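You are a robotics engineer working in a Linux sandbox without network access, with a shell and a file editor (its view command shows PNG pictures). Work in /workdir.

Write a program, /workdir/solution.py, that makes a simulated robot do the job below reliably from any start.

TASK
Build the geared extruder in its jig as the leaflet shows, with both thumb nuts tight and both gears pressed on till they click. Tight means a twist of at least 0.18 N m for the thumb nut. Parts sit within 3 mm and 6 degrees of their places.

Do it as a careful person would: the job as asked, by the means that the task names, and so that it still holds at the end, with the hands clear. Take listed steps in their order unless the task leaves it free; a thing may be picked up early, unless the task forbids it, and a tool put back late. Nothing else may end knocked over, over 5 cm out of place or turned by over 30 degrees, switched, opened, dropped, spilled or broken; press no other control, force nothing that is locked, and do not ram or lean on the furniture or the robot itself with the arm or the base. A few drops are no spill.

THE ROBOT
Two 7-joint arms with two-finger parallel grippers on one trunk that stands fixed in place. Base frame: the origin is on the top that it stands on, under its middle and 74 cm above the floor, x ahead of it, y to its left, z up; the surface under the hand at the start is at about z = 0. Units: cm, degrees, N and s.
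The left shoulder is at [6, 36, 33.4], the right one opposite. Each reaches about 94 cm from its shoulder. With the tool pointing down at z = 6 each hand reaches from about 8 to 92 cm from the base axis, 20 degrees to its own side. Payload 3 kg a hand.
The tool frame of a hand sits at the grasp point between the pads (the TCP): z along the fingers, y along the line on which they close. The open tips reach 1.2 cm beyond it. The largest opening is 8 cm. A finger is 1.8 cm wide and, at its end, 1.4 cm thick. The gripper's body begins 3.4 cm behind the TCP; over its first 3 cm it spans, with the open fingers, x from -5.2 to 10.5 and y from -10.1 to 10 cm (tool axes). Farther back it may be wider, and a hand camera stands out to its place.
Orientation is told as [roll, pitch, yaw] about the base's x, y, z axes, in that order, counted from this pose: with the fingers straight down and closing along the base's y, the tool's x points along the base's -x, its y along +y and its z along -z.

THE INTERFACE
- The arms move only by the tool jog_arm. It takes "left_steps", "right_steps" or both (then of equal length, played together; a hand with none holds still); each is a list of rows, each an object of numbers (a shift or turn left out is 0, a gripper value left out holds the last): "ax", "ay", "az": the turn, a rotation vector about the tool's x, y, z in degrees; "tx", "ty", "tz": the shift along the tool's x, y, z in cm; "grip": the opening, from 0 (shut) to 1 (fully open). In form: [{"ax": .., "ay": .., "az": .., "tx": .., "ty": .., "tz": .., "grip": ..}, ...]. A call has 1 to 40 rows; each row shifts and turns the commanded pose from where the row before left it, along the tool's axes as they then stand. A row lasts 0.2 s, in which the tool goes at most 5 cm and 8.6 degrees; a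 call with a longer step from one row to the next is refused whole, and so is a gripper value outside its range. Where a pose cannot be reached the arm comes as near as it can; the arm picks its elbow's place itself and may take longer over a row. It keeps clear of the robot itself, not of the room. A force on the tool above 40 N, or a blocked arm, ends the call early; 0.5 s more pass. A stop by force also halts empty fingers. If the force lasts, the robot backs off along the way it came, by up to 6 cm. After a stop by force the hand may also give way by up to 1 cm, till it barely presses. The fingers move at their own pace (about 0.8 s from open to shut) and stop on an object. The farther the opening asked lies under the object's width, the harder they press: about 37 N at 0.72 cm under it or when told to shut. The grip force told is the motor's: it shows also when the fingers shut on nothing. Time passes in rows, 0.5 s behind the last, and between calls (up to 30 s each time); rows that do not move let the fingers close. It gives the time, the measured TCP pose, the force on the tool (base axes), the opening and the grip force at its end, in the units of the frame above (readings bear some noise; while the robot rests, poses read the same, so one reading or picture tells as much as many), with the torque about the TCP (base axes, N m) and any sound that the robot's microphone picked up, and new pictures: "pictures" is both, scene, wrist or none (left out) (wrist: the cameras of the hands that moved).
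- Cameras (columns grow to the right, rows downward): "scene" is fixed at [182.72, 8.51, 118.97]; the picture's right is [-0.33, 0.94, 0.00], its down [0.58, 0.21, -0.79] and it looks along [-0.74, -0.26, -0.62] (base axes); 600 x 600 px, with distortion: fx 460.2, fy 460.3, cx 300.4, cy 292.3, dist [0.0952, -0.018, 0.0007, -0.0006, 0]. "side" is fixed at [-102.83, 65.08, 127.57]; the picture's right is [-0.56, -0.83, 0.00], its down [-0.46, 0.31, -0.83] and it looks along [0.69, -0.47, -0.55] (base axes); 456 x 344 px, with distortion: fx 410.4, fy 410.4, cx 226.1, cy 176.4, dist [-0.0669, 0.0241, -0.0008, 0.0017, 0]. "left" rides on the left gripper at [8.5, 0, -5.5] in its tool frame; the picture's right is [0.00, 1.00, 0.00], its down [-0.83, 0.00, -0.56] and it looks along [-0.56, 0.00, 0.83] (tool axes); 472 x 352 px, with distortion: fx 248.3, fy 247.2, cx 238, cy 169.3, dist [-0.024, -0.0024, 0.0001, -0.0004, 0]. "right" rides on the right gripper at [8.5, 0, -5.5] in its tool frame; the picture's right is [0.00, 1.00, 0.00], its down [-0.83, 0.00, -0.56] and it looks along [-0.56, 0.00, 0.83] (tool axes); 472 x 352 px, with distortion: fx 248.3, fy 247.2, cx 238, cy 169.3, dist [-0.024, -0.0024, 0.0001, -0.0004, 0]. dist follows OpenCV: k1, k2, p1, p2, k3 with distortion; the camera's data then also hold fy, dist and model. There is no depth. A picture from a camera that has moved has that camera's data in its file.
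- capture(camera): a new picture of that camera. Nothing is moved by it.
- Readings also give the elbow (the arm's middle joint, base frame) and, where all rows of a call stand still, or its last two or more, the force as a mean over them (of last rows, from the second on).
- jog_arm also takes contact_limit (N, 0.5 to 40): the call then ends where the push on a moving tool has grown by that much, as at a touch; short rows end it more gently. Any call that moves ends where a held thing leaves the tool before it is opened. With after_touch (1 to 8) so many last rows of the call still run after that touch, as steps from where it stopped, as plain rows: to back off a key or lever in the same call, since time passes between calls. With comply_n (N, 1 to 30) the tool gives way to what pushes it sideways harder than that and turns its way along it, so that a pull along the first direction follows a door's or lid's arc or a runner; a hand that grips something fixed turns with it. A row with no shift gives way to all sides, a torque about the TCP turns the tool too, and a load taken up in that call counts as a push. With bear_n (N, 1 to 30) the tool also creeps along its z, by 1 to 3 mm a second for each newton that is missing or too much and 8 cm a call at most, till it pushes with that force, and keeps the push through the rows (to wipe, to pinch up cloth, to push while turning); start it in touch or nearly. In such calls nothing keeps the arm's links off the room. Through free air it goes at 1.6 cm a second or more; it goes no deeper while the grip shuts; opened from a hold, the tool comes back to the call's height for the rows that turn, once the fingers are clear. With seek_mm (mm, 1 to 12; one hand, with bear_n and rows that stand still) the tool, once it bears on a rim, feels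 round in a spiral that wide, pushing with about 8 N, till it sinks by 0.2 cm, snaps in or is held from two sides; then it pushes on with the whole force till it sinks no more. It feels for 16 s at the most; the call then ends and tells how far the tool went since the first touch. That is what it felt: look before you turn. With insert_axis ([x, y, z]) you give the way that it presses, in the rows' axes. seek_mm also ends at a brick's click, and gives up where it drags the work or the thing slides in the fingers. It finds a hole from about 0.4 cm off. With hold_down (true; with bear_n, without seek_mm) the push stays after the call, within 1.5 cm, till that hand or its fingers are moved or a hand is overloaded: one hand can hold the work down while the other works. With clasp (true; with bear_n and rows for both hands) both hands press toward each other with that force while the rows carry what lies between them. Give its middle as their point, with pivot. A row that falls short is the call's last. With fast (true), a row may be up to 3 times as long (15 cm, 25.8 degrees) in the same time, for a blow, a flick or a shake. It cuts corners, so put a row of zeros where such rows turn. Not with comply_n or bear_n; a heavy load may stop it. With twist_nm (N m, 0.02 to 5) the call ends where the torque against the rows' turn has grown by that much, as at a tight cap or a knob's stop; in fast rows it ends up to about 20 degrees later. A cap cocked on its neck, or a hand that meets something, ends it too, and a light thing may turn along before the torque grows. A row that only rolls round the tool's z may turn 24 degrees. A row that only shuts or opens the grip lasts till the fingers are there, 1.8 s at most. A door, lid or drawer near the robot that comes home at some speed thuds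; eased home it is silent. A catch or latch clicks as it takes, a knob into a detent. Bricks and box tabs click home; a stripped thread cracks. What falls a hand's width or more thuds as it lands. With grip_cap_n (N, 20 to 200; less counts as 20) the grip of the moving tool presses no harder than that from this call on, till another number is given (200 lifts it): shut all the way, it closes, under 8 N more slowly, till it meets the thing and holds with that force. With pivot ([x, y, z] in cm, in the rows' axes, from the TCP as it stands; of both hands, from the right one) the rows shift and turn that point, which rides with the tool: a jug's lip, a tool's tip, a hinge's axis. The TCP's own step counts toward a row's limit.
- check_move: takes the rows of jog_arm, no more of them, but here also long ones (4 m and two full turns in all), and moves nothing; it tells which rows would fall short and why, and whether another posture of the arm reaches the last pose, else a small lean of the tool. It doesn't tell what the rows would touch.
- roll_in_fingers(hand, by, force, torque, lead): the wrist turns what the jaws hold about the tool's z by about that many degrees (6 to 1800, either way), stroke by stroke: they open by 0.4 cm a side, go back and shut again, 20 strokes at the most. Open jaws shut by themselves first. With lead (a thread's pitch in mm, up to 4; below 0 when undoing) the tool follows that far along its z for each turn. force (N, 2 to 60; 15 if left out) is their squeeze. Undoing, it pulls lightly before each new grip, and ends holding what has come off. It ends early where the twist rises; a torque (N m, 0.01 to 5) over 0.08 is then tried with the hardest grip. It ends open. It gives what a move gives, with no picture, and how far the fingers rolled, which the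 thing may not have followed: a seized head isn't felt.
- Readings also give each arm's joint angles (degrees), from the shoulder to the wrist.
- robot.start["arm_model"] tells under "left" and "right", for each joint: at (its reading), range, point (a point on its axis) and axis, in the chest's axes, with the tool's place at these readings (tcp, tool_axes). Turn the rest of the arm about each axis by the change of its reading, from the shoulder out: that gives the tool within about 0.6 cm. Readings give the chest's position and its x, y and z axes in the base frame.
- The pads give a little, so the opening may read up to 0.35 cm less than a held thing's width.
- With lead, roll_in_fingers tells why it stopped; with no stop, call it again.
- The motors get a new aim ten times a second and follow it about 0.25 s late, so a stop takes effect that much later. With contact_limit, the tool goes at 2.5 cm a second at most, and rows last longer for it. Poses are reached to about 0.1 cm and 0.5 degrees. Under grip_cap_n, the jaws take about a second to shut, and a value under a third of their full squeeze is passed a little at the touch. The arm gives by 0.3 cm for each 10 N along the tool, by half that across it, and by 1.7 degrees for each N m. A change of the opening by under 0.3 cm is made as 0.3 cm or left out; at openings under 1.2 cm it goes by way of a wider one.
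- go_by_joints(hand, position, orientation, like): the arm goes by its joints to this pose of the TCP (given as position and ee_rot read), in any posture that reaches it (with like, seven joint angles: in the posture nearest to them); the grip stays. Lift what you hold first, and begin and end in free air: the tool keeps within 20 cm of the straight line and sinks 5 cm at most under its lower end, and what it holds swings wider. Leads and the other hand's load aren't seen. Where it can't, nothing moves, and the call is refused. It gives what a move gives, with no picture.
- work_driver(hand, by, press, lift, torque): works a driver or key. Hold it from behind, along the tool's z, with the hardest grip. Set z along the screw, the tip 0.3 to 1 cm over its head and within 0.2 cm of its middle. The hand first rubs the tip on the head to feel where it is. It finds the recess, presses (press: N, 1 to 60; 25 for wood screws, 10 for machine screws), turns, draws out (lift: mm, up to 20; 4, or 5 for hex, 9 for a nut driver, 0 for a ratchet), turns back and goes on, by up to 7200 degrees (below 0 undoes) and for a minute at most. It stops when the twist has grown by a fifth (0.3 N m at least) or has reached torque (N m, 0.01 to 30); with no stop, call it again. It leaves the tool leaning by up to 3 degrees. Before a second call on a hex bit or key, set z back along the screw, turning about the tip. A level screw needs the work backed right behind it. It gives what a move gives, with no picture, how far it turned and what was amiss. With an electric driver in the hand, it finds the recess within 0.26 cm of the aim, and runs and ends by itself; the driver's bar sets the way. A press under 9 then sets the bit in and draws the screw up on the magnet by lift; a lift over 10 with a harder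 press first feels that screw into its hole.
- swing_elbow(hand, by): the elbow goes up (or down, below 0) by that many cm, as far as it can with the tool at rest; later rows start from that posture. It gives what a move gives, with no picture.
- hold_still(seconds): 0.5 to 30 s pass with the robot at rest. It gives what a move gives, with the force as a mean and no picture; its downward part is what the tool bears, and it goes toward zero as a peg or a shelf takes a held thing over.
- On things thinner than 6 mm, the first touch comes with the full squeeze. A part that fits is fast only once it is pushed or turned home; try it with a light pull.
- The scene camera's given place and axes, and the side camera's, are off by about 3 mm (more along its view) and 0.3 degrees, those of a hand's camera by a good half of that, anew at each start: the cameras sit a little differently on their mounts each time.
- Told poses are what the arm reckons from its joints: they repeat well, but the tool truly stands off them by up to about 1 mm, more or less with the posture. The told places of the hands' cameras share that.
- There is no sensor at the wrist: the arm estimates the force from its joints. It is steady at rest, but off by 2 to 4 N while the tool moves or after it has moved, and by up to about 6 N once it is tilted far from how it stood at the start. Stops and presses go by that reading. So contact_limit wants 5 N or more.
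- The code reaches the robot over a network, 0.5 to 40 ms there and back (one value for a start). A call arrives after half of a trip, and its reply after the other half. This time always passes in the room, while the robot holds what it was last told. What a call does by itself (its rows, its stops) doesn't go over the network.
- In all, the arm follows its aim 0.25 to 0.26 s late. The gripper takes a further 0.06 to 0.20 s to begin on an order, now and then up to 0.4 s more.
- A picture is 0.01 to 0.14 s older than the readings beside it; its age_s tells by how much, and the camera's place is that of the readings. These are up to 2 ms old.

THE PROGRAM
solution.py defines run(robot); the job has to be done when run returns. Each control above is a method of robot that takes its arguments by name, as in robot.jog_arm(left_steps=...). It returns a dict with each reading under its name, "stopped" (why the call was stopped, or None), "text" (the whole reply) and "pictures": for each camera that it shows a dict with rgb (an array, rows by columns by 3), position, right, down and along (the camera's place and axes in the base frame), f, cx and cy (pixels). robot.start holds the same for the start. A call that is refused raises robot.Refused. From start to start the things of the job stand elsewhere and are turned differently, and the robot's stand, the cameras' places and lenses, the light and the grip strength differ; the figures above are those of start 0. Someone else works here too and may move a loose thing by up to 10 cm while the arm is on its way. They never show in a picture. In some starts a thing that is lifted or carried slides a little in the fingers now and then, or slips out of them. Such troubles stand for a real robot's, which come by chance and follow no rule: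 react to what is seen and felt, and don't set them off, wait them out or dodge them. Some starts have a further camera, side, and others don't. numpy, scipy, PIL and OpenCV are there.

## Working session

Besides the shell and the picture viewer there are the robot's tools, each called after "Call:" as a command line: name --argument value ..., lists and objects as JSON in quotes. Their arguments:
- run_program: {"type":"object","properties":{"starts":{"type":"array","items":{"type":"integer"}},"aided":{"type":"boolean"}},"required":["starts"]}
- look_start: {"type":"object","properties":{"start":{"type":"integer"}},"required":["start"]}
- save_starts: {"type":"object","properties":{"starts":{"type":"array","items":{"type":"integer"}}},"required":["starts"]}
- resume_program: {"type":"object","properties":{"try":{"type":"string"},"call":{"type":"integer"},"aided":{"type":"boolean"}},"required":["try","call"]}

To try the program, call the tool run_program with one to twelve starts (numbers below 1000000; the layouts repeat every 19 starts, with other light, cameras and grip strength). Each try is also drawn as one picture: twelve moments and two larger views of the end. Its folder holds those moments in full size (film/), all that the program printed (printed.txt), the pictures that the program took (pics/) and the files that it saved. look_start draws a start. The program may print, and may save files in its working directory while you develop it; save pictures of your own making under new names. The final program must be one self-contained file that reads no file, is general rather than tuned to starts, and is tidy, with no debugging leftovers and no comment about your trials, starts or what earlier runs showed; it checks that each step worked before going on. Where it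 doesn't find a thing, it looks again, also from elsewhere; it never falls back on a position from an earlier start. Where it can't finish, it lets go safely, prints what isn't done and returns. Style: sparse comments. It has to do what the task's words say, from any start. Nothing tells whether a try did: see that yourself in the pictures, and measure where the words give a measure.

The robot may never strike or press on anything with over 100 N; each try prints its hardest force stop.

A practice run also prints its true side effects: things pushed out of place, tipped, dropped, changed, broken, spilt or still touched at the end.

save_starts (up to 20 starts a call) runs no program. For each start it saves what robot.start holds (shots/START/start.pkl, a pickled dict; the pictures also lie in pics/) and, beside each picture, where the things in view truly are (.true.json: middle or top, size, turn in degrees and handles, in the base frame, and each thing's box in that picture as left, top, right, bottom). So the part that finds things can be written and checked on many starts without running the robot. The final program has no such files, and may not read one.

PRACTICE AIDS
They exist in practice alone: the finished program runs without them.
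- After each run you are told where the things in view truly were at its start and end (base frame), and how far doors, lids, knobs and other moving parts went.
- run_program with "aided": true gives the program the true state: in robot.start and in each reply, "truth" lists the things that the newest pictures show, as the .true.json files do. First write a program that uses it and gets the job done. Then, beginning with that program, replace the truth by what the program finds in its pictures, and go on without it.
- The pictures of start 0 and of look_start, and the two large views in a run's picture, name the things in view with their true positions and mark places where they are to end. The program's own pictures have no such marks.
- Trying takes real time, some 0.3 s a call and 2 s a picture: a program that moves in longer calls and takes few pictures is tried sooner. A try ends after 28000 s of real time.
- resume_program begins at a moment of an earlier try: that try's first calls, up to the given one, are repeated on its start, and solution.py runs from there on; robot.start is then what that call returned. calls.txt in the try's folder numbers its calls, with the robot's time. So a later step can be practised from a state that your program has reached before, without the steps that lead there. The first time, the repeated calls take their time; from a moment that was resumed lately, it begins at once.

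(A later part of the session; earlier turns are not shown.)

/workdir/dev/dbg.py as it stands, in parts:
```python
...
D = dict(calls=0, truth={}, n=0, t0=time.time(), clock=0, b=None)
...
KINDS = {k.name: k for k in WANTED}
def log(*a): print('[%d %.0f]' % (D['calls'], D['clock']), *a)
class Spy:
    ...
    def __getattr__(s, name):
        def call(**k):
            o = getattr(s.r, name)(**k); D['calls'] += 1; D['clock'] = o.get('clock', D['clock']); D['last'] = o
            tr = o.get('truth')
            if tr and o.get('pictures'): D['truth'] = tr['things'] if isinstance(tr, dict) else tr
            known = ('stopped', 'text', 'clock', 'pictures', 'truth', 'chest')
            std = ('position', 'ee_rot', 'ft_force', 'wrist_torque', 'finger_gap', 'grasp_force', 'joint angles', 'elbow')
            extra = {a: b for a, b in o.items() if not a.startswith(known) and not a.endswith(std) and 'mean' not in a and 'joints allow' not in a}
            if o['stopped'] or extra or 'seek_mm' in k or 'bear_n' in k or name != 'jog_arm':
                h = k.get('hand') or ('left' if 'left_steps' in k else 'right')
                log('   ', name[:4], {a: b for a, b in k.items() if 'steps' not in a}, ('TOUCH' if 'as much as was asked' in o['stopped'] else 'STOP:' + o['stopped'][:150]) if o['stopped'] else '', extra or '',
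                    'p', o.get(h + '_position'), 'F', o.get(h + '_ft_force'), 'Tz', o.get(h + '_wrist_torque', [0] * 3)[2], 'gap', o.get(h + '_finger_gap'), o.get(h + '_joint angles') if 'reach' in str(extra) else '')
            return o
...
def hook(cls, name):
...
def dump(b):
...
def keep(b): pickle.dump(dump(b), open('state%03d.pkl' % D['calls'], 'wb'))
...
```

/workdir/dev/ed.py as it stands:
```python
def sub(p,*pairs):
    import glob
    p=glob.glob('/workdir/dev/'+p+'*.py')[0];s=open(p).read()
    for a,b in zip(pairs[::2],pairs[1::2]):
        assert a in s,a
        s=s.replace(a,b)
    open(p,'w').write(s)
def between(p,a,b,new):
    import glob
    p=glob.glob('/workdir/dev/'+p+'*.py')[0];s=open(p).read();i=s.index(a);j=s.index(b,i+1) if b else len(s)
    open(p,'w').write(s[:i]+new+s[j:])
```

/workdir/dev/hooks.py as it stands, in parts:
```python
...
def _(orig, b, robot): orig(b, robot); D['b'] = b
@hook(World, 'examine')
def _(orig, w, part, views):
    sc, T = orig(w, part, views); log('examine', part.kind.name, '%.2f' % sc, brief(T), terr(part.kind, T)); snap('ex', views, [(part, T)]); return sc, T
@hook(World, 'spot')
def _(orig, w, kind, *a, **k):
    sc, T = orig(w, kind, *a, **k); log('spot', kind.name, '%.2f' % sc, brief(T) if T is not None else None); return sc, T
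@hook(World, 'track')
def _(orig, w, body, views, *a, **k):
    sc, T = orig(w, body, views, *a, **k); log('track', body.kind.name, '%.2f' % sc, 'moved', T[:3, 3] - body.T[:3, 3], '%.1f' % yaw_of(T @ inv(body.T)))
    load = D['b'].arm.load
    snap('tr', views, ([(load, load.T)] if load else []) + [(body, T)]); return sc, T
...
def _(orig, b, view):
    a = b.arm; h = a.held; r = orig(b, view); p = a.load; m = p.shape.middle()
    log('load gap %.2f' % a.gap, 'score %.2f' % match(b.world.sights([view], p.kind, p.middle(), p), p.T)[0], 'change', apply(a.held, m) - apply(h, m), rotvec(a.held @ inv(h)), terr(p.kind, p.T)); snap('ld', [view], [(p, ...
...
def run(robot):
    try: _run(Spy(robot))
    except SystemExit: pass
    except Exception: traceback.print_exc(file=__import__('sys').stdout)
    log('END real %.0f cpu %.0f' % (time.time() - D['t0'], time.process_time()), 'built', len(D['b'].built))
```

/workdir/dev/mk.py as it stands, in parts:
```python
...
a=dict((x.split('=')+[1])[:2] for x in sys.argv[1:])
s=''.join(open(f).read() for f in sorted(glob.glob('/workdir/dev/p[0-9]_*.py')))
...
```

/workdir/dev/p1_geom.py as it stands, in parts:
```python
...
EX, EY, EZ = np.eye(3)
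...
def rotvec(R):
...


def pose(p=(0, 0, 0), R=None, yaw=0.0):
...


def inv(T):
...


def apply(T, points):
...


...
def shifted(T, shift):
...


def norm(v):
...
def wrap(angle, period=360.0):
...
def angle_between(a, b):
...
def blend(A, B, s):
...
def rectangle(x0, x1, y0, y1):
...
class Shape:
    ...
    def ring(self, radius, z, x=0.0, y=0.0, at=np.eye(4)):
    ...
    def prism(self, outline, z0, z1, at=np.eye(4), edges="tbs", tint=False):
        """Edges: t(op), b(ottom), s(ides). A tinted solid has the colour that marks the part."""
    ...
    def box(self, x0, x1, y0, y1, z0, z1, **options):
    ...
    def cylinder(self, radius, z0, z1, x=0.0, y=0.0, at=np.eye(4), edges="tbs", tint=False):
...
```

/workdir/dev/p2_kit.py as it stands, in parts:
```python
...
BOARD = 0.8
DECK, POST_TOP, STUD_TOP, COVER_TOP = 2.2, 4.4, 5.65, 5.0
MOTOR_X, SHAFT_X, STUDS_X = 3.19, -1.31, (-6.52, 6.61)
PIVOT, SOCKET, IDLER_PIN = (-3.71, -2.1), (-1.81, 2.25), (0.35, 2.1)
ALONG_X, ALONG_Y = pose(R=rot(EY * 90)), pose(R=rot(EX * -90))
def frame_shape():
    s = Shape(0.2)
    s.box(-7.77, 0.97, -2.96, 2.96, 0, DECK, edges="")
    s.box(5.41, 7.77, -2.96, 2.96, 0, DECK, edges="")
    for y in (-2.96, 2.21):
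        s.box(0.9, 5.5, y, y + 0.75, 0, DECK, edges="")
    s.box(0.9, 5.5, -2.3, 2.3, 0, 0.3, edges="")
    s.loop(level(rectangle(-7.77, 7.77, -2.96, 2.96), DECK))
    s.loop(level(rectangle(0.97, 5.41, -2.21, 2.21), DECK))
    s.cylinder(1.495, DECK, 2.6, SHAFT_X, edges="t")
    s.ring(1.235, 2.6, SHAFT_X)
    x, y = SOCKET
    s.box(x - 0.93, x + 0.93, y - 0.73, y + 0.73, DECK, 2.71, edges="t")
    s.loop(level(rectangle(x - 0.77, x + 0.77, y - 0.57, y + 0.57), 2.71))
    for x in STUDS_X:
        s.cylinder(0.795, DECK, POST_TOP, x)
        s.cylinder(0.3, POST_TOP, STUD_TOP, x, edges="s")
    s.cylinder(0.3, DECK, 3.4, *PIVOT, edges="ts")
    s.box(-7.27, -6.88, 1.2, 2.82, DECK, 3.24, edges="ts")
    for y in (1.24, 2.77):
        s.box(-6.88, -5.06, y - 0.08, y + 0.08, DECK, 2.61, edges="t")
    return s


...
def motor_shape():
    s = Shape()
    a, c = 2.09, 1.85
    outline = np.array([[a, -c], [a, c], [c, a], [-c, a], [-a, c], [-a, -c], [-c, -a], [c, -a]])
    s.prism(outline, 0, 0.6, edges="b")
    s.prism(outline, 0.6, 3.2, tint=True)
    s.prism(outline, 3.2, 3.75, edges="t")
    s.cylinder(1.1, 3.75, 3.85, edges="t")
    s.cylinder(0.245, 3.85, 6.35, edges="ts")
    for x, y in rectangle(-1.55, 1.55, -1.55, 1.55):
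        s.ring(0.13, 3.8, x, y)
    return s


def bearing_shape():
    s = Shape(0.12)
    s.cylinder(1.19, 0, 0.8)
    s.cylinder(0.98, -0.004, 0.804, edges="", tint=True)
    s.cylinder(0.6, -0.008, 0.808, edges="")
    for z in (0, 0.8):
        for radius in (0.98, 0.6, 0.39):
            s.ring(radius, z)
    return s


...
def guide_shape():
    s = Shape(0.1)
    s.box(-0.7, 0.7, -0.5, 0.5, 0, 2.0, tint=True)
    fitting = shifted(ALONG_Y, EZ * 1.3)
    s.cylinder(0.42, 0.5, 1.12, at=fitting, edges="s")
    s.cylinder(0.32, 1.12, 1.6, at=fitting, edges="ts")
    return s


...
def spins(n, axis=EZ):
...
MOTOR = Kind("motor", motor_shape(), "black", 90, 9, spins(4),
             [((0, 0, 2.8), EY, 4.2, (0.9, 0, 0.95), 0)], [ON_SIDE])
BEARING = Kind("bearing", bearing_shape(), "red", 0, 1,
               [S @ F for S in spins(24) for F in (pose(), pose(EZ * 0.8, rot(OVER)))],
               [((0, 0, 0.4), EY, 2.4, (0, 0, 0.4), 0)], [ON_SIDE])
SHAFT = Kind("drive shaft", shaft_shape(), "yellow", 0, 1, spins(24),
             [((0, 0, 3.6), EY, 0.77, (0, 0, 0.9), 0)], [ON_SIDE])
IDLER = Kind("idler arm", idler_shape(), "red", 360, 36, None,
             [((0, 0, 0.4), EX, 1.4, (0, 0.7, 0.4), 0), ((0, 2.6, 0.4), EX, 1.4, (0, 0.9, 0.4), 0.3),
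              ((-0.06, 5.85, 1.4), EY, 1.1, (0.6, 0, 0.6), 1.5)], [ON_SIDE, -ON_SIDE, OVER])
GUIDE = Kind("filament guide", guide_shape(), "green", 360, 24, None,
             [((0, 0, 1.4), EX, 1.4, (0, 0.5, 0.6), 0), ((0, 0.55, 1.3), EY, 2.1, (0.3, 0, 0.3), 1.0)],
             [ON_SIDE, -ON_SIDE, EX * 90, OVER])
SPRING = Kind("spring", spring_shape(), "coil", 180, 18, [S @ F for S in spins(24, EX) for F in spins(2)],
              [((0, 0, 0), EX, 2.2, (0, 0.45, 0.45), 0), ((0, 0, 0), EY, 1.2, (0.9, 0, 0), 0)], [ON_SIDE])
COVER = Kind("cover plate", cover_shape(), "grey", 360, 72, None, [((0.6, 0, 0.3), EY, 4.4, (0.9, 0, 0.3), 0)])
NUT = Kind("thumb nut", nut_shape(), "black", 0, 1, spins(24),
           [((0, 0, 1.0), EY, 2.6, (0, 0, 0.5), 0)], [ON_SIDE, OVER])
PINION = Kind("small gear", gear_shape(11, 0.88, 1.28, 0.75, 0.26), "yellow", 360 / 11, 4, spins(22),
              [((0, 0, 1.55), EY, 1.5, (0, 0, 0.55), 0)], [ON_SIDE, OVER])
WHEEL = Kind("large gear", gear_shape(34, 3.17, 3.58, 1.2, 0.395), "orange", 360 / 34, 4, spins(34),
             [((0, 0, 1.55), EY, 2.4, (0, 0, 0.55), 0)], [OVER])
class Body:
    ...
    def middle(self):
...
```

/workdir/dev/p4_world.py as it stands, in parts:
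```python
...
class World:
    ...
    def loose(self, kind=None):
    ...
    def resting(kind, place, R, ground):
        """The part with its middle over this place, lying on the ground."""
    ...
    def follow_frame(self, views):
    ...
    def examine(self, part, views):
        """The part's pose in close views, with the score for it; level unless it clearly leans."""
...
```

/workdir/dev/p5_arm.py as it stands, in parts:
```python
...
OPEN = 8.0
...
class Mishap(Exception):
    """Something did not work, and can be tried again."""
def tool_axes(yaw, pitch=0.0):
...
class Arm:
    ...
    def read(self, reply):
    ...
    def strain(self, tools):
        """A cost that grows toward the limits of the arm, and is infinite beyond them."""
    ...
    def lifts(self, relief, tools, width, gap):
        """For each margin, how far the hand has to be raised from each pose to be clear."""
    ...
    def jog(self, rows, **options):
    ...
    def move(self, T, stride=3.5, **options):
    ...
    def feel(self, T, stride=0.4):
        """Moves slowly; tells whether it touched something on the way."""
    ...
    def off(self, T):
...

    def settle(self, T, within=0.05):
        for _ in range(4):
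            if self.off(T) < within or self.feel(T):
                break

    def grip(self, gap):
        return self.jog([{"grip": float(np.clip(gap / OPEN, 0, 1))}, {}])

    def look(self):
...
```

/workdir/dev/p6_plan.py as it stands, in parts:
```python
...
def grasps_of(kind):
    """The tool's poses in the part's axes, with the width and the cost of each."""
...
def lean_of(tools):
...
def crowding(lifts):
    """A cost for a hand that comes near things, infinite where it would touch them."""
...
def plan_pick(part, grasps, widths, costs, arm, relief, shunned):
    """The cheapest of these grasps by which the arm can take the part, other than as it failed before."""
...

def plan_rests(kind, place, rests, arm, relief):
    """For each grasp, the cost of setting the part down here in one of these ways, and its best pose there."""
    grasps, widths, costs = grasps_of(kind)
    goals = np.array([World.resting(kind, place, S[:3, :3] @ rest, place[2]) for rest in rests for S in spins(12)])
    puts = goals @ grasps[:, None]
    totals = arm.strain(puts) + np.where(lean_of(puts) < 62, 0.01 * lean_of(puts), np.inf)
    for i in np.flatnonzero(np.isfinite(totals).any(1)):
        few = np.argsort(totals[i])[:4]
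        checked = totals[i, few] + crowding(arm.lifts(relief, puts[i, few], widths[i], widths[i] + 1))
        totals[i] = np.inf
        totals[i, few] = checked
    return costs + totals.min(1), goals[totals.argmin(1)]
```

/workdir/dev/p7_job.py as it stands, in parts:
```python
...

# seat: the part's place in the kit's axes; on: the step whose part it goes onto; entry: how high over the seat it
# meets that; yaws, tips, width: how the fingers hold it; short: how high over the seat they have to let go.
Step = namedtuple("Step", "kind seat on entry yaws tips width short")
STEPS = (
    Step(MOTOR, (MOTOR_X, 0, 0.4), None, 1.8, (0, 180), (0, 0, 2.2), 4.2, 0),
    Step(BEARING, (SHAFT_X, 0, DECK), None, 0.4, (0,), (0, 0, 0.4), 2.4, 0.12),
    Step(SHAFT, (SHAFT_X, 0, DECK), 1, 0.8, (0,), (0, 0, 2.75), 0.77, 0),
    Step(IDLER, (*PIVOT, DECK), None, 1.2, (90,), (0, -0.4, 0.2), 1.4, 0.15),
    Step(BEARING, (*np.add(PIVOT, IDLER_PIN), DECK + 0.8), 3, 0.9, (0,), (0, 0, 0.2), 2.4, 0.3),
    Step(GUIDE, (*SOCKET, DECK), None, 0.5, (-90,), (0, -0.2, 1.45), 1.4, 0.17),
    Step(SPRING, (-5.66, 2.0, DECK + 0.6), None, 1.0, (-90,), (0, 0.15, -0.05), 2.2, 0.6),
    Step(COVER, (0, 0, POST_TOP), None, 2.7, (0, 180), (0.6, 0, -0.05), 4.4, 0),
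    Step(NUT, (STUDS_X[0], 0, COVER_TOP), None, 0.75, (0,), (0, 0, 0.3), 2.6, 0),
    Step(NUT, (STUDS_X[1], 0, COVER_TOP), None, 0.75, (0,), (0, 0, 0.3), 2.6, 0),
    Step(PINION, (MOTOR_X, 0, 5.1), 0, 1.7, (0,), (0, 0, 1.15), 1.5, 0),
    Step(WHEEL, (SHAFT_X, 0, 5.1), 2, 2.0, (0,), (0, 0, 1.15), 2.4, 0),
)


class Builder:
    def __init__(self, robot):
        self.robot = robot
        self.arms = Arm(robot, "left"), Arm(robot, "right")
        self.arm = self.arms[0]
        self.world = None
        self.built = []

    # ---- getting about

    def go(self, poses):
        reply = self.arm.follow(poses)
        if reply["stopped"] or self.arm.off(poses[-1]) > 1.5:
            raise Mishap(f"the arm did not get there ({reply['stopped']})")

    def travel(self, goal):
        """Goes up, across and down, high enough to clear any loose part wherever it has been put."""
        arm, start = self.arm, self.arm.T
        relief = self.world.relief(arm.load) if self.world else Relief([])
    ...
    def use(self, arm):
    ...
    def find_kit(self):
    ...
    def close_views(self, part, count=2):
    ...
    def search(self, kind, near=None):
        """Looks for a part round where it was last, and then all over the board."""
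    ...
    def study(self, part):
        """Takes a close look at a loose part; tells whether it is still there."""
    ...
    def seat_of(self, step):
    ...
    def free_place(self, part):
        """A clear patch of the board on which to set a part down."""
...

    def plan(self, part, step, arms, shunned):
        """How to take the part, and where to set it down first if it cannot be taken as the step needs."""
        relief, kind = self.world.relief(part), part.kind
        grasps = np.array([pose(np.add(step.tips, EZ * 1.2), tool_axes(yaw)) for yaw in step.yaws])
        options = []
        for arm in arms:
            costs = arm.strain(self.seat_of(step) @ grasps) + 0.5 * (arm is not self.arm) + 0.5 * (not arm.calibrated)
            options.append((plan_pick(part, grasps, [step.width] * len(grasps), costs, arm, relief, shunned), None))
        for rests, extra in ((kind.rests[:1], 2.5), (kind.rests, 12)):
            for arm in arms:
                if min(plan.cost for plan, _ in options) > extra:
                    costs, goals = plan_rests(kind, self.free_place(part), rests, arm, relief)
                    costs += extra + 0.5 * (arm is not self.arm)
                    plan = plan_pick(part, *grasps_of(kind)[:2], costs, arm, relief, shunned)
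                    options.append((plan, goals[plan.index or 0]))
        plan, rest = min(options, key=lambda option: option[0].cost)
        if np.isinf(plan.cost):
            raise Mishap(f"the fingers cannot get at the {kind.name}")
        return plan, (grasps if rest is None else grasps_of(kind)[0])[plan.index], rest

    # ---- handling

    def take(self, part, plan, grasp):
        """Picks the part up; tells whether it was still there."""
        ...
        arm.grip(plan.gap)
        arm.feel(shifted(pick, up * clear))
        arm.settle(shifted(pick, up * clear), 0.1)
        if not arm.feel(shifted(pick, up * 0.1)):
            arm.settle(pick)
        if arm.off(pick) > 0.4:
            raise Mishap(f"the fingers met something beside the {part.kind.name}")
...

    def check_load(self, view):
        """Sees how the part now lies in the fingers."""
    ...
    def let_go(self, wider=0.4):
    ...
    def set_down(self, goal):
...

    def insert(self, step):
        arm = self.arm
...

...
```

View /tmp/a.jpg

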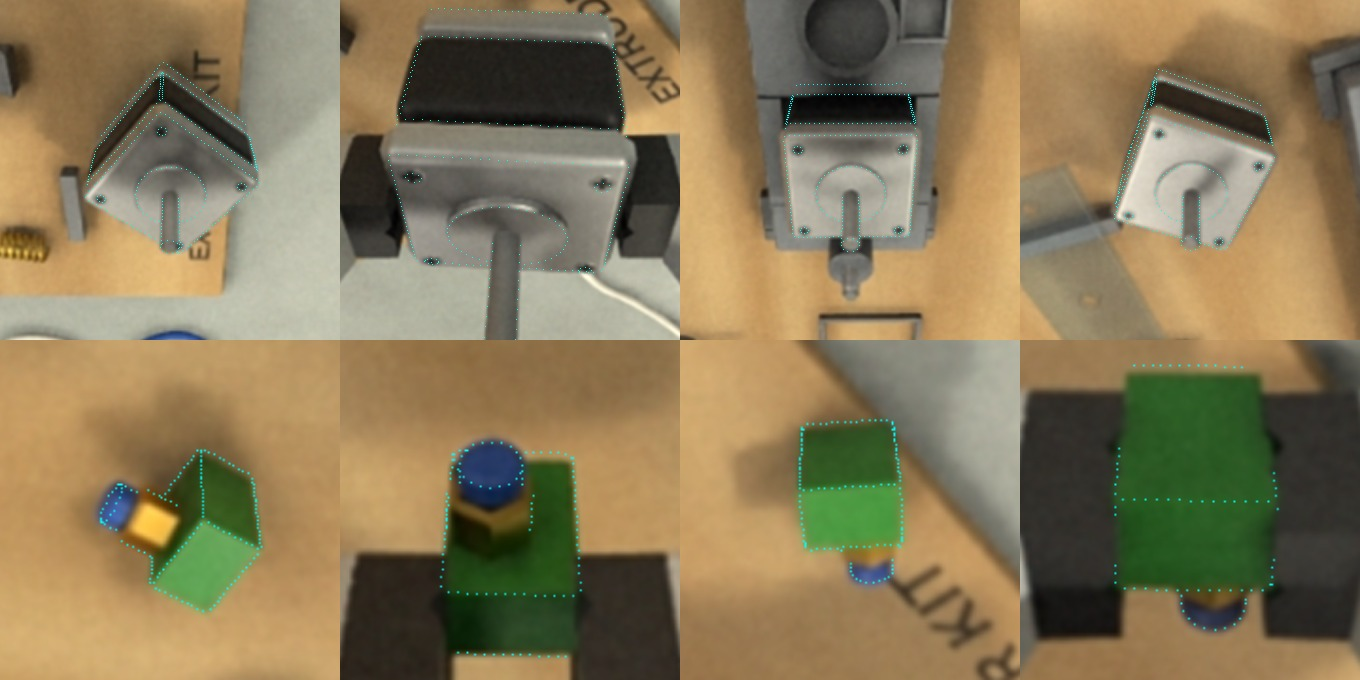

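```bash
cd /workdir; python3 - <<'E'
exec(open('dev/ed.py').read())
between('p2','    a, c = 2.09','def bearing_shape','''    a, c = 1.99, 1.86
    outline = np.array([[a, -c], [a, c], [c, a], [-c, a], [-a, c], [-a, -c], [-c, -a], [c, -a]])
    s.prism(outline, 0.06, 0.95, edges="b")
    s.prism(outline, 0.95, 3.05, tint=True)
    s.prism(outline, 3.05, 3.76, edges="t")
    s.cylinder(1.08, 3.76, 4.04, edges="t")
    s.cylinder(0.245, 4.04, 6.35, edges="ts")
    for x, y in rectangle(-1.55, 1.55, -1.55, 1.55):
        s.ring(0.13, 3.87, x, y)
    return s


''')
sub('p2',"shifted(ALONG_Y, EZ * 1.3)","shifted(ALONG_Y, (-0.25, 0, 1.24))","s.cylinder(0.42, 0.5, 1.12,","s.cylinder(0.44, 0.5, 1.15,","s.cylinder(0.32, 1.12, 1.6,","s.cylinder(0.32, 1.15, 1.53,","((0, 0.55, 1.3), EY, 2.1","((-0.25, 0.55, 1.25), EY, 2.1",
 "s.box(0.9, 5.5, -2.3, 2.3, 0, 0.3,","s.box(0.9, 5.5, -2.3, 2.3, 0, 0.5,")
between('p5','    def settle','    def grip','''    def settle(self, T, within=0.07):
        """Goes slowly to a pose and trims what the joints' friction leaves; tells whether it got there."""
        touched = self.off(T) > 0.2 and self.feel(T)
        for _ in range(3):
            if not touched and self.off(T) > within:
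                touched = self.feel(blend(self.T, T, 0.7))
        return not touched

''')
between('p6','def plan_rests',None,'''def plan_rests(kind, goals, worth, arm, relief):
    """For each grasp, the cost of setting the part down in the best of these poses, and that pose."""
    grasps, widths, costs = grasps_of(kind)
    puts = goals @ grasps[:, None]
    totals = worth + arm.strain(puts) + np.where(lean_of(puts) < 62, 0.01 * lean_of(puts), np.inf)
    for i in np.flatnonzero(np.isfinite(totals).any(1)):
        few = np.argsort(totals[i])[:4]
        checked = totals[i, few] + crowding(arm.lifts(relief, puts[i, few], widths[i], widths[i] + 1))
        totals[i] = np.inf
        totals[i, few] = checked
    return costs + totals.min(1), goals[totals.argmin(1)]


''')
between('p7','# seat: the part','class Builder','''# seat: the part's place in the kit's axes; on: the step whose part it goes onto; entry: how high over the seat it
# meets that; yaws, tips, width: how the fingers hold it; short: how high over the seat they have to let go;
# press: the point on the part and the opening with which the finger tips press it home.
Step = namedtuple("Step", "kind seat on entry yaws tips width short press")
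STEPS = (
    Step(MOTOR, (MOTOR_X, 0, 0.5), None, 1.7, (0, 180), (0, 0, 2.2), 4.2, 0, None),
    Step(BEARING, (SHAFT_X, 0, DECK), None, 0.4, (0,), (0, 0, 0.4), 2.4, 0.1, ((0, 0, 0.8), 0.3)),
    Step(SHAFT, (SHAFT_X, 0, DECK), 1, 0.8, (0,), (0, 0, 2.75), 0.8, 0, None),
    Step(IDLER, (*PIVOT, DECK), None, 1.2, (90, -90), (0, -0.35, 0.2), 1.4, 0.15, ((0, -0.3, 0.8), 0.9)),
    Step(BEARING, (*np.add(PIVOT, IDLER_PIN), DECK + 0.8), 3, 0.9, (0,), (0, 0, 0.2), 2.4, 0.3, ((0, 0, 0.8), 0.3)),
    Step(GUIDE, (*SOCKET, DECK), None, 0.5, (-90, 90), (0, -0.15, 1.4), 1.4, 0.2, ((0, 0, 2.0), 0.3)),
    Step(SPRING, (-5.64, 2.0, DECK + 0.6), None, 1.0, (-90,), (0, 0.15, -0.05), 2.2, 0.58, ((0, 0.15, 0.6), 0.3)),
    Step(COVER, (0, 0, POST_TOP), None, 2.7, (0, 180), (0.6, 0, -0.3), 4.4, 0, ((0.6, 0, 0.6), 2.5)),
    Step(NUT, (STUDS_X[0], 0, COVER_TOP), None, 0.65, (0,), (0, 0, 0.3), 2.6, 0, None),
    Step(NUT, (STUDS_X[1], 0, COVER_TOP), None, 0.65, (0,), (0, 0, 0.3), 2.6, 0, None),
    Step(PINION, (MOTOR_X, 0, 5.1), 0, 1.8, (0,), (0, 0, 1.15), 1.5, 0, None),
    Step(WHEEL, (SHAFT_X, 0, 5.1), 2, 2.0, (0,), (0, 0, 1.15), 2.4, 0, None),
)


def grasps_for(step):
    return np.array([pose(np.add(step.tips, EZ * 1.2), tool_axes(yaw)) for yaw in step.yaws])


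def misfit(part, goal):
    """How far the part is from the goal: sideways, in height and in degrees."""
    away = part.middle() - apply(goal, part.shape.middle())
    if part.kind.period < 40:
        angle = min(angle_between((part.T @ S)[:3, 2], goal[:3, 2]) for S in part.kind.alike)
    elif part.kind is SPRING:
        angle = abs(wrap(angle_between(part.T[:3, 0], goal[:3, 0]), 180))
    else:
        angle = min(norm(rotvec(inv(goal) @ part.T @ S)) for S in part.kind.alike)
    return norm(away[:2]), away[2], angle


''')
between('p7','    def plan(self','    # ---- handling','''    def plan_direct(self, part, step, relief):
        """The best way to take the part as the step needs it held."""
        grasps, plans = grasps_for(step), []
        for arm in self.arms:
            costs = arm.strain(self.seat_of(step) @ grasps) + 0.3 * np.arange(len(grasps)) + self.bother(arm)
            plans.append(plan_pick(part, grasps, [step.width] * len(grasps), costs, arm, relief, self.shunned))
        return min(plans, key=lambda plan: plan.cost)

    def bother(self, arm):
        return 0.6 * (arm is not self.arm) + 0.3 * (not arm.calibrated)

    def plan(self, part, step):
        """How to take the part, the grasp, and where to set it down first if it cannot be taken as the step needs."""
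        relief, kind = self.world.relief(part), part.kind
        plan = self.plan_direct(part, step, relief)
        best = plan, grasps_for(step)[plan.index or 0], None
        for rests, extra in ((kind.rests[:1], 1.5), (kind.rests[1:], 12)):
            if best[0].cost > extra + 1 and rests:
                place = self.free_place(part)
                goals = np.array([World.resting(kind, place, S[:3, :3] @ R, BOARD) for R in rests for S in spins(12)])
                worth = [min(self.plan_direct(Body(kind, T), step, relief).cost, 6) for T in goals]
                for arm in self.arms:
                    costs, chosen = plan_rests(kind, goals, np.add(worth, extra + self.bother(arm)), arm, relief)
                    plan = plan_pick(part, *grasps_of(kind)[:2], costs, arm, relief, self.shunned)
                    if plan.cost < best[0].cost:
                        best = plan, grasps_of(kind)[0][plan.index], chosen[plan.index]
        if np.isinf(best[0].cost):
            raise Mishap(f"the fingers cannot get at the {kind.name}")
        return best

''')
sub('p7',"        self.built = []\n","        self.built, self.shunned = [], []\n",'''        arm.feel(shifted(pick, up * clear))
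        arm.settle(shifted(pick, up * clear), 0.1)
        if not arm.feel(shifted(pick, up * 0.1)):
            arm.settle(pick)
''','''        if arm.settle(shifted(pick, up * clear), 0.15) and not arm.feel(shifted(pick, up * 0.05)):
            arm.settle(pick)
''')
between('p7','    def insert(self',None,'''    def hover(self, step):
        """Holds the part over its seat and looks; gives the tool's pose with which it would be seated."""
        arm, world = self.arm, self.world
        self.travel(shifted(self.seat_of(step) @ inv(arm.held), EZ * (step.entry + 2)))
        view = arm.look()
        self.check_load(view)
        world.follow_frame([view])
        return self.seat_of(step) @ inv(arm.held)

    def insert(self, step):
        """Lowers the held part to its seat, and feels for the way in if it does not go straight in."""
        arm = self.arm
        for _ in range(3):
            tool = self.hover(step)
            if arm.settle(shifted(tool, EZ * (step.entry + 0.3)), 0.05):
                arm.feel(shifted(arm.T, EZ * (tool[2, 3] + (step.short or -0.2) - arm.T[2, 3])), 0.12)
            for width in (3, 4):
                if step.short + 0.15 < arm.T[2, 3] - tool[2, 3] < step.entry + 0.3:
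                    if not arm.jog([{}] * 3, bear_n=10, seek_mm=width)["stopped"]:
                        break
            away = arm.T[:3, 3] - tool[:3, 3]
            if -0.35 < away[2] < step.short + 0.2 and norm(away[:2]) < 0.6:
                return
            arm.move(shifted(arm.T, EZ * (step.entry + 2 - away[2])), 0.6)
        raise Mishap(f"the {step.kind.name} does not go in")

    def press(self, part, step):
        arm, (point, gap) = self.arm, step.press
        tool = self.seat_of(step) @ pose(np.add(point, EZ * 1.2), tool_axes(step.yaws[0]))
        arm.grip(gap)
        self.travel(shifted(tool, EZ * 2))
        if arm.settle(shifted(tool, EZ), 0.1):
            arm.move(shifted(tool, -EZ * 0.7), 0.12, contact_limit=14)
        arm.move(shifted(arm.T, EZ * 3.5), 1.0)
        arm.grip(OPEN)

    def inspect(self, part, step):
        views = self.close_views(part)
        self.world.follow_frame(views)
        score, part.T = self.world.examine(part, views)
        if score < part.kind.sure:
            raise Mishap(f"the {part.kind.name} is not where it was put")
        return misfit(part, self.seat_of(step))

    def verify(self, part, step):
        """Makes sure by looking that the part is seated, and presses it home if it stands proud."""
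        aside, proud, angle = self.inspect(part, step)
        if step.press and aside < 0.4 and 0.1 < proud < 0.8 and angle < 20:
            self.press(part, step)
            aside, proud, angle = self.inspect(part, step)
        if aside > 0.4 or abs(proud) > 0.25 or angle > 9:
            raise Mishap(f"the {part.kind.name} does not sit in its place")
        part.seat = inv(self.world.frame.T) @ part.T

    def attempt(self, step):
        """Brings a part of the step's kind one move nearer to its seat."""
        world = self.world
        part = min(world.loose(step.kind), key=lambda p: norm(p.T[:3, 3] - world.frame.T[:3, 3]), default=None)
        part = part or self.search(step.kind)
        self.use(self.plan(part, step)[0].arm)
        if not self.study(part):
            world.parts.remove(part)
            self.search(step.kind, part.middle())
            return
        plan, grasp, rest = self.plan(part, step)
        if plan.arm is not self.arm or not self.take(part, plan, grasp):
            return
        if rest is not None:
            self.set_down(rest)
            return
        self.insert(step)
        self.let_go()
        part.T = self.seat_of(step)
        self.verify(part, step)
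        self.built.append(part)

    def build(self, step):
        done = len(self.built)
        for _ in range(6):
            self.attempt(step)
            if len(self.built) > done:
                return
        raise Mishap("gave up")


def run(robot):
    builder = Builder(robot)
    builder.find_kit()
    for step in STEPS[len(builder.built):]:
        builder.build(step)
''')
sub('dbg',"def log(*a): print('[%d %.0f]' % (D['calls'], D['clock']), *a)","""LOG = open('log.txt', 'w', buffering=1); EVENTS = []
def log(*a): print('[%d %.0f]' % (D['calls'], D['clock']), ' '.join(' '.join(map(str, a)).split()).replace('[ ', '[').replace(' ]', ']').replace(',', ''), file=LOG)""",
"""'STOP:' + o['stopped'][:150])""","""'SANK' if 'it sank' in o['stopped'] else 'STOP:' + o['stopped'][26:110])""","extra or '',","{a[-22:]: b for a, b in extra.items()} or '',","if 'steps' not in a}","if 'steps' not in a and (a, b) != ('contact_limit', 6)} or ''","name[:4],","name[:4] * (name != 'jog_arm'),")
sub('hooks',"@hook(World, 'examine')\ndef _(orig, w, part, views):\n","""@hook(Arm, 'look')
def _(orig, a):
    v = orig(a); v.meta = (D.setdefault('pics', 0), a.T, a.gap, a.side, np.median(a.woods, 0)); D['pics'] += 1; return v
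def event(name, part, views):
    b = D['b']; EVENTS.append((name, b.world.parts.index(part) if part in b.world.parts else getattr(part, 'name', None), [v.meta for v in views], dump(b), D['truth']))
@hook(Builder, 'inspect')
def _(orig, b, *a):
    r = orig(b, *a); log('MISFIT', np.array(r)); return r
@hook(World, 'examine')
def _(orig, w, part, views):
    event('examine', part, views)
""","    sc, T = orig(w, kind, *a, **k)","    event('spot', kind, a[0]); sc, T = orig(w, kind, *a, **k)","    sc, T = orig(w, body, views, *a, **k)","    event('track', body, views); sc, T = orig(w, body, views, *a, **k)",
"    a = b.arm; h = a.held;","    a = b.arm; event('load', a.load, [view]); h = a.held;",
"except Exception: traceback.print_exc(file=__import__('sys').stdout)","except Exception as e: traceback.print_exc(file=LOG); print(repr(e))\n    pickle.dump(EVENTS, open('events.pkl', 'wb')); print('built', len(D['b'].built))\n    if D['b'].world: keep(D['b'])")
E
python3 dev/mk.py stop=8
```

```text
1597 lines
```

Call:
run_program --starts '[0,1,2,6,10]' --aided true

```text
start 0: the program ran to its end; ended at 457 s after 184 calls; force stops 0; side effects: ex bearing is still touched; picture: runs/010_start0/film.png
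truly, at the start (base frame, cm): extruder motor middle [72.5, 13.0, 4.0], turned -129.0 degrees; sealed bearing middle [75.7, -3.0, 2.0], turned 180.0 degrees; drive shaft middle [64.2, -3.0, 3.4], turned 180.0 degrees; idler arm middle [73.0, -14.5, 1.8], turned 103.0 degrees; sealed bearing middle [70.2, -3.0, 2.0], turned 180.0 degrees; idler spring middle [77.8, 6.7, 1.4], turned -98.0 degrees; filament guide middle [38.6, -1.7, 1.8], turned -112.0 degrees; cover plate middle [47.7, -9.0, 2.1], turned -180.0 degrees; thumb nut middle [14.9, 1.4, 1.6], turned 125.0 degrees; thumb nut middle [22.8, -0.8, 1.6], turned 141.0 degrees; small gear middle [15.5, -12.4, 1.9], turned 83.0 degrees; large gear middle [29.5, -10.7, 1.9], turned -111.0 degrees; extruder leaflet middle [47.5, -30.2, 13.3], turned 180.0 degrees; extruder frame middle [47.7, 6.0, 3.6], turned -180.0 degrees; extruder kit board middle [47.7, -1.5, 1.0], turned -180.0 degrees
truly, at the end (base frame, cm): extruder motor middle [50.8, 6.1, 4.5], turned -90.0 degrees; sealed bearing middle [44.2, 6.1, 7.0], turned 105.0 degrees; drive shaft middle [46.3, 6.0, 5.5], turned -96.0 degrees; idler arm middle [43.8, 6.7, 6.3], turned -173.0 degrees; sealed bearing middle [46.3, 6.0, 3.4], turned -123.0 degrees; filament guide middle [38.6, -1.7, 1.8], turned -112.0 degrees; cover plate middle [47.7, -9.0, 2.1], turned -180.0 degrees; thumb nut middle [14.9, 1.4, 1.6], turned 125.0 degrees; thumb nut middle [22.8, -0.8, 1.6], turned 141.0 degrees; small gear middle [15.5, -12.4, 1.9], turned 83.0 degrees; large gear middle [29.5, -10.7, 1.9], turned -111.0 degrees; extruder frame middle [47.6, 6.1, 3.6], turned -180.0 degrees; extruder kit board middle [47.7, -1.5, 1.0], turned -180.0 degrees; extruder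 leaflet middle [47.5, -30.2, 13.3], turned 180.0 degrees
Mishap('the bearing does not go in')
built 4

start 1: the program ran to its end; ended at 444 s after 179 calls; force stops 0; side effects: ex bearing is still touched; picture: runs/010_start1/film.png
truly, at the start (base frame, cm): extruder motor middle [40.8, -2.3, 4.0], turned -130.0 degrees; sealed bearing middle [75.7, -3.0, 2.0], turned -180.0 degrees; drive shaft middle [64.2, -3.0, 3.4], turned -180.0 degrees; idler arm middle [64.7, -10.1, 1.8], turned 173.0 degrees; sealed bearing middle [70.2, -3.0, 2.0], turned -180.0 degrees; idler spring middle [80.3, -12.2, 1.4], turned -8.0 degrees; filament guide middle [67.4, 14.6, 1.8], turned 55.0 degrees; cover plate middle [47.7, -9.0, 2.1], turned -180.0 degrees; thumb nut middle [25.7, 11.4, 1.6], turned 50.0 degrees; thumb nut middle [55.2, 13.9, 1.6], turned 146.0 degrees; small gear middle [46.3, -16.8, 1.9], turned 135.0 degrees; large gear middle [33.9, 12.0, 1.9], turned -109.0 degrees; extruder leaflet middle [50.7, -30.3, 13.3], turned -178.0 degrees; extruder kit board middle [47.7, -1.5, 1.0], turned -180.0 degrees; extruder frame middle [47.7, 6.0, 3.6], turned -180.0 degrees
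truly, at the end (base frame, cm): extruder motor middle [50.9, 6.1, 4.5], turned 0.0 degrees; sealed bearing middle [44.4, 6.1, 7.1], turned 113.0 degrees; drive shaft middle [46.4, 5.9, 5.5], turned -97.0 degrees; idler arm middle [44.0, 6.7, 6.4], turned -171.0 degrees; sealed bearing middle [46.3, 6.0, 3.4], turned -126.0 degrees; filament guide middle [67.4, 14.6, 1.8], turned 55.0 degrees; cover plate middle [47.7, -9.0, 2.1], turned -180.0 degrees; thumb nut middle [25.7, 11.4, 1.6], turned 50.0 degrees; thumb nut middle [55.2, 13.9, 1.6], turned 146.0 degrees; small gear middle [46.3, -16.8, 1.9], turned 135.0 degrees; large gear middle [33.9, 12.0, 1.9], turned -109.0 degrees; extruder frame middle [47.7, 6.0, 3.6], turned 180.0 degrees; extruder kit board middle [47.7, -1.5, 1.0], turned -180.0 degrees; extruder leaflet middle [50.7, -30.3, 13.3], turned -178.0 degrees
Mishap('the bearing does not go in')
built 4

start 2: the program ran to its end; ended at 84 s after 33 calls; force stops 0; side effects: ex motor is still touched; picture: runs/010_start2/film.png
truly, at the start (base frame, cm): extruder motor middle [60.6, -10.5, 4.0], turned -153.0 degrees; sealed bearing middle [75.7, -3.0, 2.0], turned 180.0 degrees; drive shaft middle [64.2, -3.0, 3.4], turned 180.0 degrees; idler arm middle [80.8, 3.1, 1.8], turned 154.0 degrees; sealed bearing middle [70.2, -3.0, 2.0], turned 180.0 degrees; idler spring middle [52.8, 13.0, 1.4], turned -93.0 degrees; filament guide middle [76.0, -11.9, 1.8], turned -158.0 degrees; cover plate middle [47.7, -9.0, 2.1], turned -180.0 degrees; thumb nut middle [42.8, -16.2, 1.6], turned -103.0 degrees; thumb nut middle [19.8, 11.5, 1.6], turned -120.0 degrees; small gear middle [20.1, 6.1, 1.9], turned -83.0 degrees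; large gear middle [31.7, -5.6, 1.9], turned 44.0 degrees; extruder leaflet middle [47.7, -29.5, 13.3], turned 180.0 degrees; extruder frame middle [47.7, 6.0, 3.6], turned -180.0 degrees; extruder kit board middle [47.7, -1.5, 1.0], turned -180.0 degrees
truly, at the end (base frame, cm): extruder motor middle [60.6, -10.5, 4.0], turned -153.0 degrees; sealed bearing middle [75.7, -3.0, 2.0], turned 180.0 degrees; drive shaft middle [64.2, -3.0, 3.4], turned 180.0 degrees; idler arm middle [80.8, 3.1, 1.8], turned 154.0 degrees; sealed bearing middle [70.2, -3.0, 2.0], turned 180.0 degrees; filament guide middle [76.0, -11.9, 1.8], turned -158.0 degrees; cover plate middle [47.7, -9.0, 2.1], turned 180.0 degrees; thumb nut middle [42.8, -16.2, 1.6], turned -103.0 degrees; thumb nut middle [19.8, 11.5, 1.6], turned -120.0 degrees; small gear middle [20.1, 6.1, 1.9], turned -83.0 degrees; large gear middle [31.7, -5.6, 1.9], turned 44.0 degrees; extruder kit board middle [47.7, -1.5, 1.0], turned 180.0 degrees; extruder frame middle [47.7, 6.0, 3.6], turned 180.0 degrees; extruder leaflet middle [47.7, -29.5, 13.3], turned 180.0 degrees; white network lead middle [93.0, 6.0, 0.3]; blue network lead middle [93.0, 12.8, 0.3]
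Mishap('the motor slipped out of the fingers')
built 0

start 6: the program ran to its end; ended at 523 s after 204 calls; force stops 0; side effects: ex bearing is still touched; picture: runs/010_start6/film.png
truly, at the start (base frame, cm): extruder motor middle [65.6, 12.3, 4.0], turned -95.0 degrees; sealed bearing middle [75.7, -3.0, 2.0], turned 180.0 degrees; drive shaft middle [64.2, -3.0, 3.4], turned 180.0 degrees; idler arm middle [58.0, 15.0, 1.8], turned 9.0 degrees; sealed bearing middle [70.2, -3.0, 2.0], turned 180.0 degrees; idler spring middle [61.8, 0.1, 1.4], turned -6.0 degrees; filament guide middle [60.5, -13.2, 1.8], turned -123.0 degrees; cover plate middle [47.7, -9.0, 2.1], turned -180.0 degrees; thumb nut middle [42.0, -2.8, 1.6], turned -112.0 degrees; thumb nut middle [36.1, -14.4, 1.6], turned 47.0 degrees; small gear middle [52.8, 13.9, 1.9], turned -46.0 degrees; large gear middle [19.1, -8.3, 1.9], turned 145.0 degrees; extruder leaflet middle [50.0, -31.6, 13.3], turned -180.0 degrees; extruder kit board middle [47.7, -1.5, 1.0], turned -180.0 degrees; extruder frame middle [47.7, 6.0, 3.6], turned -180.0 degrees
truly, at the end (base frame, cm): extruder motor middle [50.9, 6.1, 4.5], turned 0.0 degrees; sealed bearing middle [44.0, 5.6, 6.5], turned 111.0 degrees; drive shaft middle [46.4, 5.9, 5.5], turned -96.0 degrees; idler arm middle [43.6, 6.3, 5.9], turned -172.0 degrees; sealed bearing middle [46.5, 5.9, 3.4], turned -110.0 degrees; idler spring middle [61.8, 0.2, 1.4], turned -6.0 degrees; filament guide middle [60.6, -13.2, 1.8], turned -123.0 degrees; cover plate middle [47.7, -9.0, 2.1], turned 180.0 degrees; thumb nut middle [42.0, -2.8, 1.6], turned -112.0 degrees; thumb nut middle [36.1, -14.4, 1.6], turned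 47.0 degrees; small gear middle [52.8, 13.9, 1.9], turned -46.0 degrees; large gear middle [19.1, -8.3, 1.9], turned 145.0 degrees; extruder frame middle [47.7, 6.0, 3.6], turned -180.0 degrees; extruder kit board middle [47.7, -1.5, 1.0], turned 180.0 degrees; extruder leaflet middle [50.0, -31.6, 13.3], turned -180.0 degrees
Mishap('the bearing does not go in')
built 4

start 10: the program ran to its end; ended at 458 s after 190 calls; force stops 0; side effects: ex bearing is still touched; picture: runs/010_start10/film.png
truly, at the start (base frame, cm): extruder motor middle [75.9, -14.3, 4.0], turned 154.0 degrees; sealed bearing middle [75.7, -3.0, 2.0], turned -180.0 degrees; drive shaft middle [64.2, -3.0, 3.4], turned -180.0 degrees; idler arm middle [56.4, -1.2, 1.8], turned 104.0 degrees; sealed bearing middle [70.2, -3.0, 2.0], turned -180.0 degrees; idler spring middle [80.1, -4.7, 1.4], turned 162.0 degrees; filament guide middle [59.9, 7.4, 1.8], turned -95.0 degrees; cover plate middle [47.7, -9.0, 2.1], turned -180.0 degrees; thumb nut middle [16.7, -0.7, 1.6], turned -67.0 degrees; thumb nut middle [14.4, -11.6, 1.6], turned -63.0 degrees; small gear middle [15.5, 10.6, 1.9], turned -167.0 degrees; large gear middle [27.7, 9.5, 1.9], turned 71.0 degrees; extruder leaflet middle [50.1, -30.5, 13.3], turned 180.0 degrees; extruder frame middle [47.7, 6.0, 3.6], turned -180.0 degrees; extruder kit board middle [47.7, -1.5, 1.0], turned -180.0 degrees
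truly, at the end (base frame, cm): extruder motor middle [50.9, 6.1, 4.5], turned 90.0 degrees; sealed bearing middle [44.5, 6.0, 7.0], turned 75.0 degrees; drive shaft middle [46.5, 6.1, 5.5], turned 106.0 degrees; idler arm middle [44.1, 6.6, 6.2], turned -174.0 degrees; sealed bearing middle [46.5, 6.1, 3.4], turned 98.0 degrees; idler spring middle [80.1, -4.6, 1.4], turned 162.0 degrees; filament guide middle [59.9, 7.4, 1.8], turned -95.0 degrees; cover plate middle [47.7, -9.0, 2.1], turned 180.0 degrees; thumb nut middle [16.7, -0.7, 1.6], turned -67.0 degrees; thumb nut middle [14.4, -11.6, 1.6], turned -63.0 degrees; small gear middle [15.5, 10.6, 1.9], turned -167.0 degrees; large gear middle [27.8, 9.5, 1.9], turned 71.0 degrees; extruder frame middle [47.8, 6.1, 3.6], turned -180.0 degrees; extruder kit board middle [47.7, -1.5, 1.0], turned 180.0 degrees; extruder leaflet middle [50.1, -30.5, 13.3], turned 180.0 degrees
Mishap('the bearing does not go in')
built 4
```

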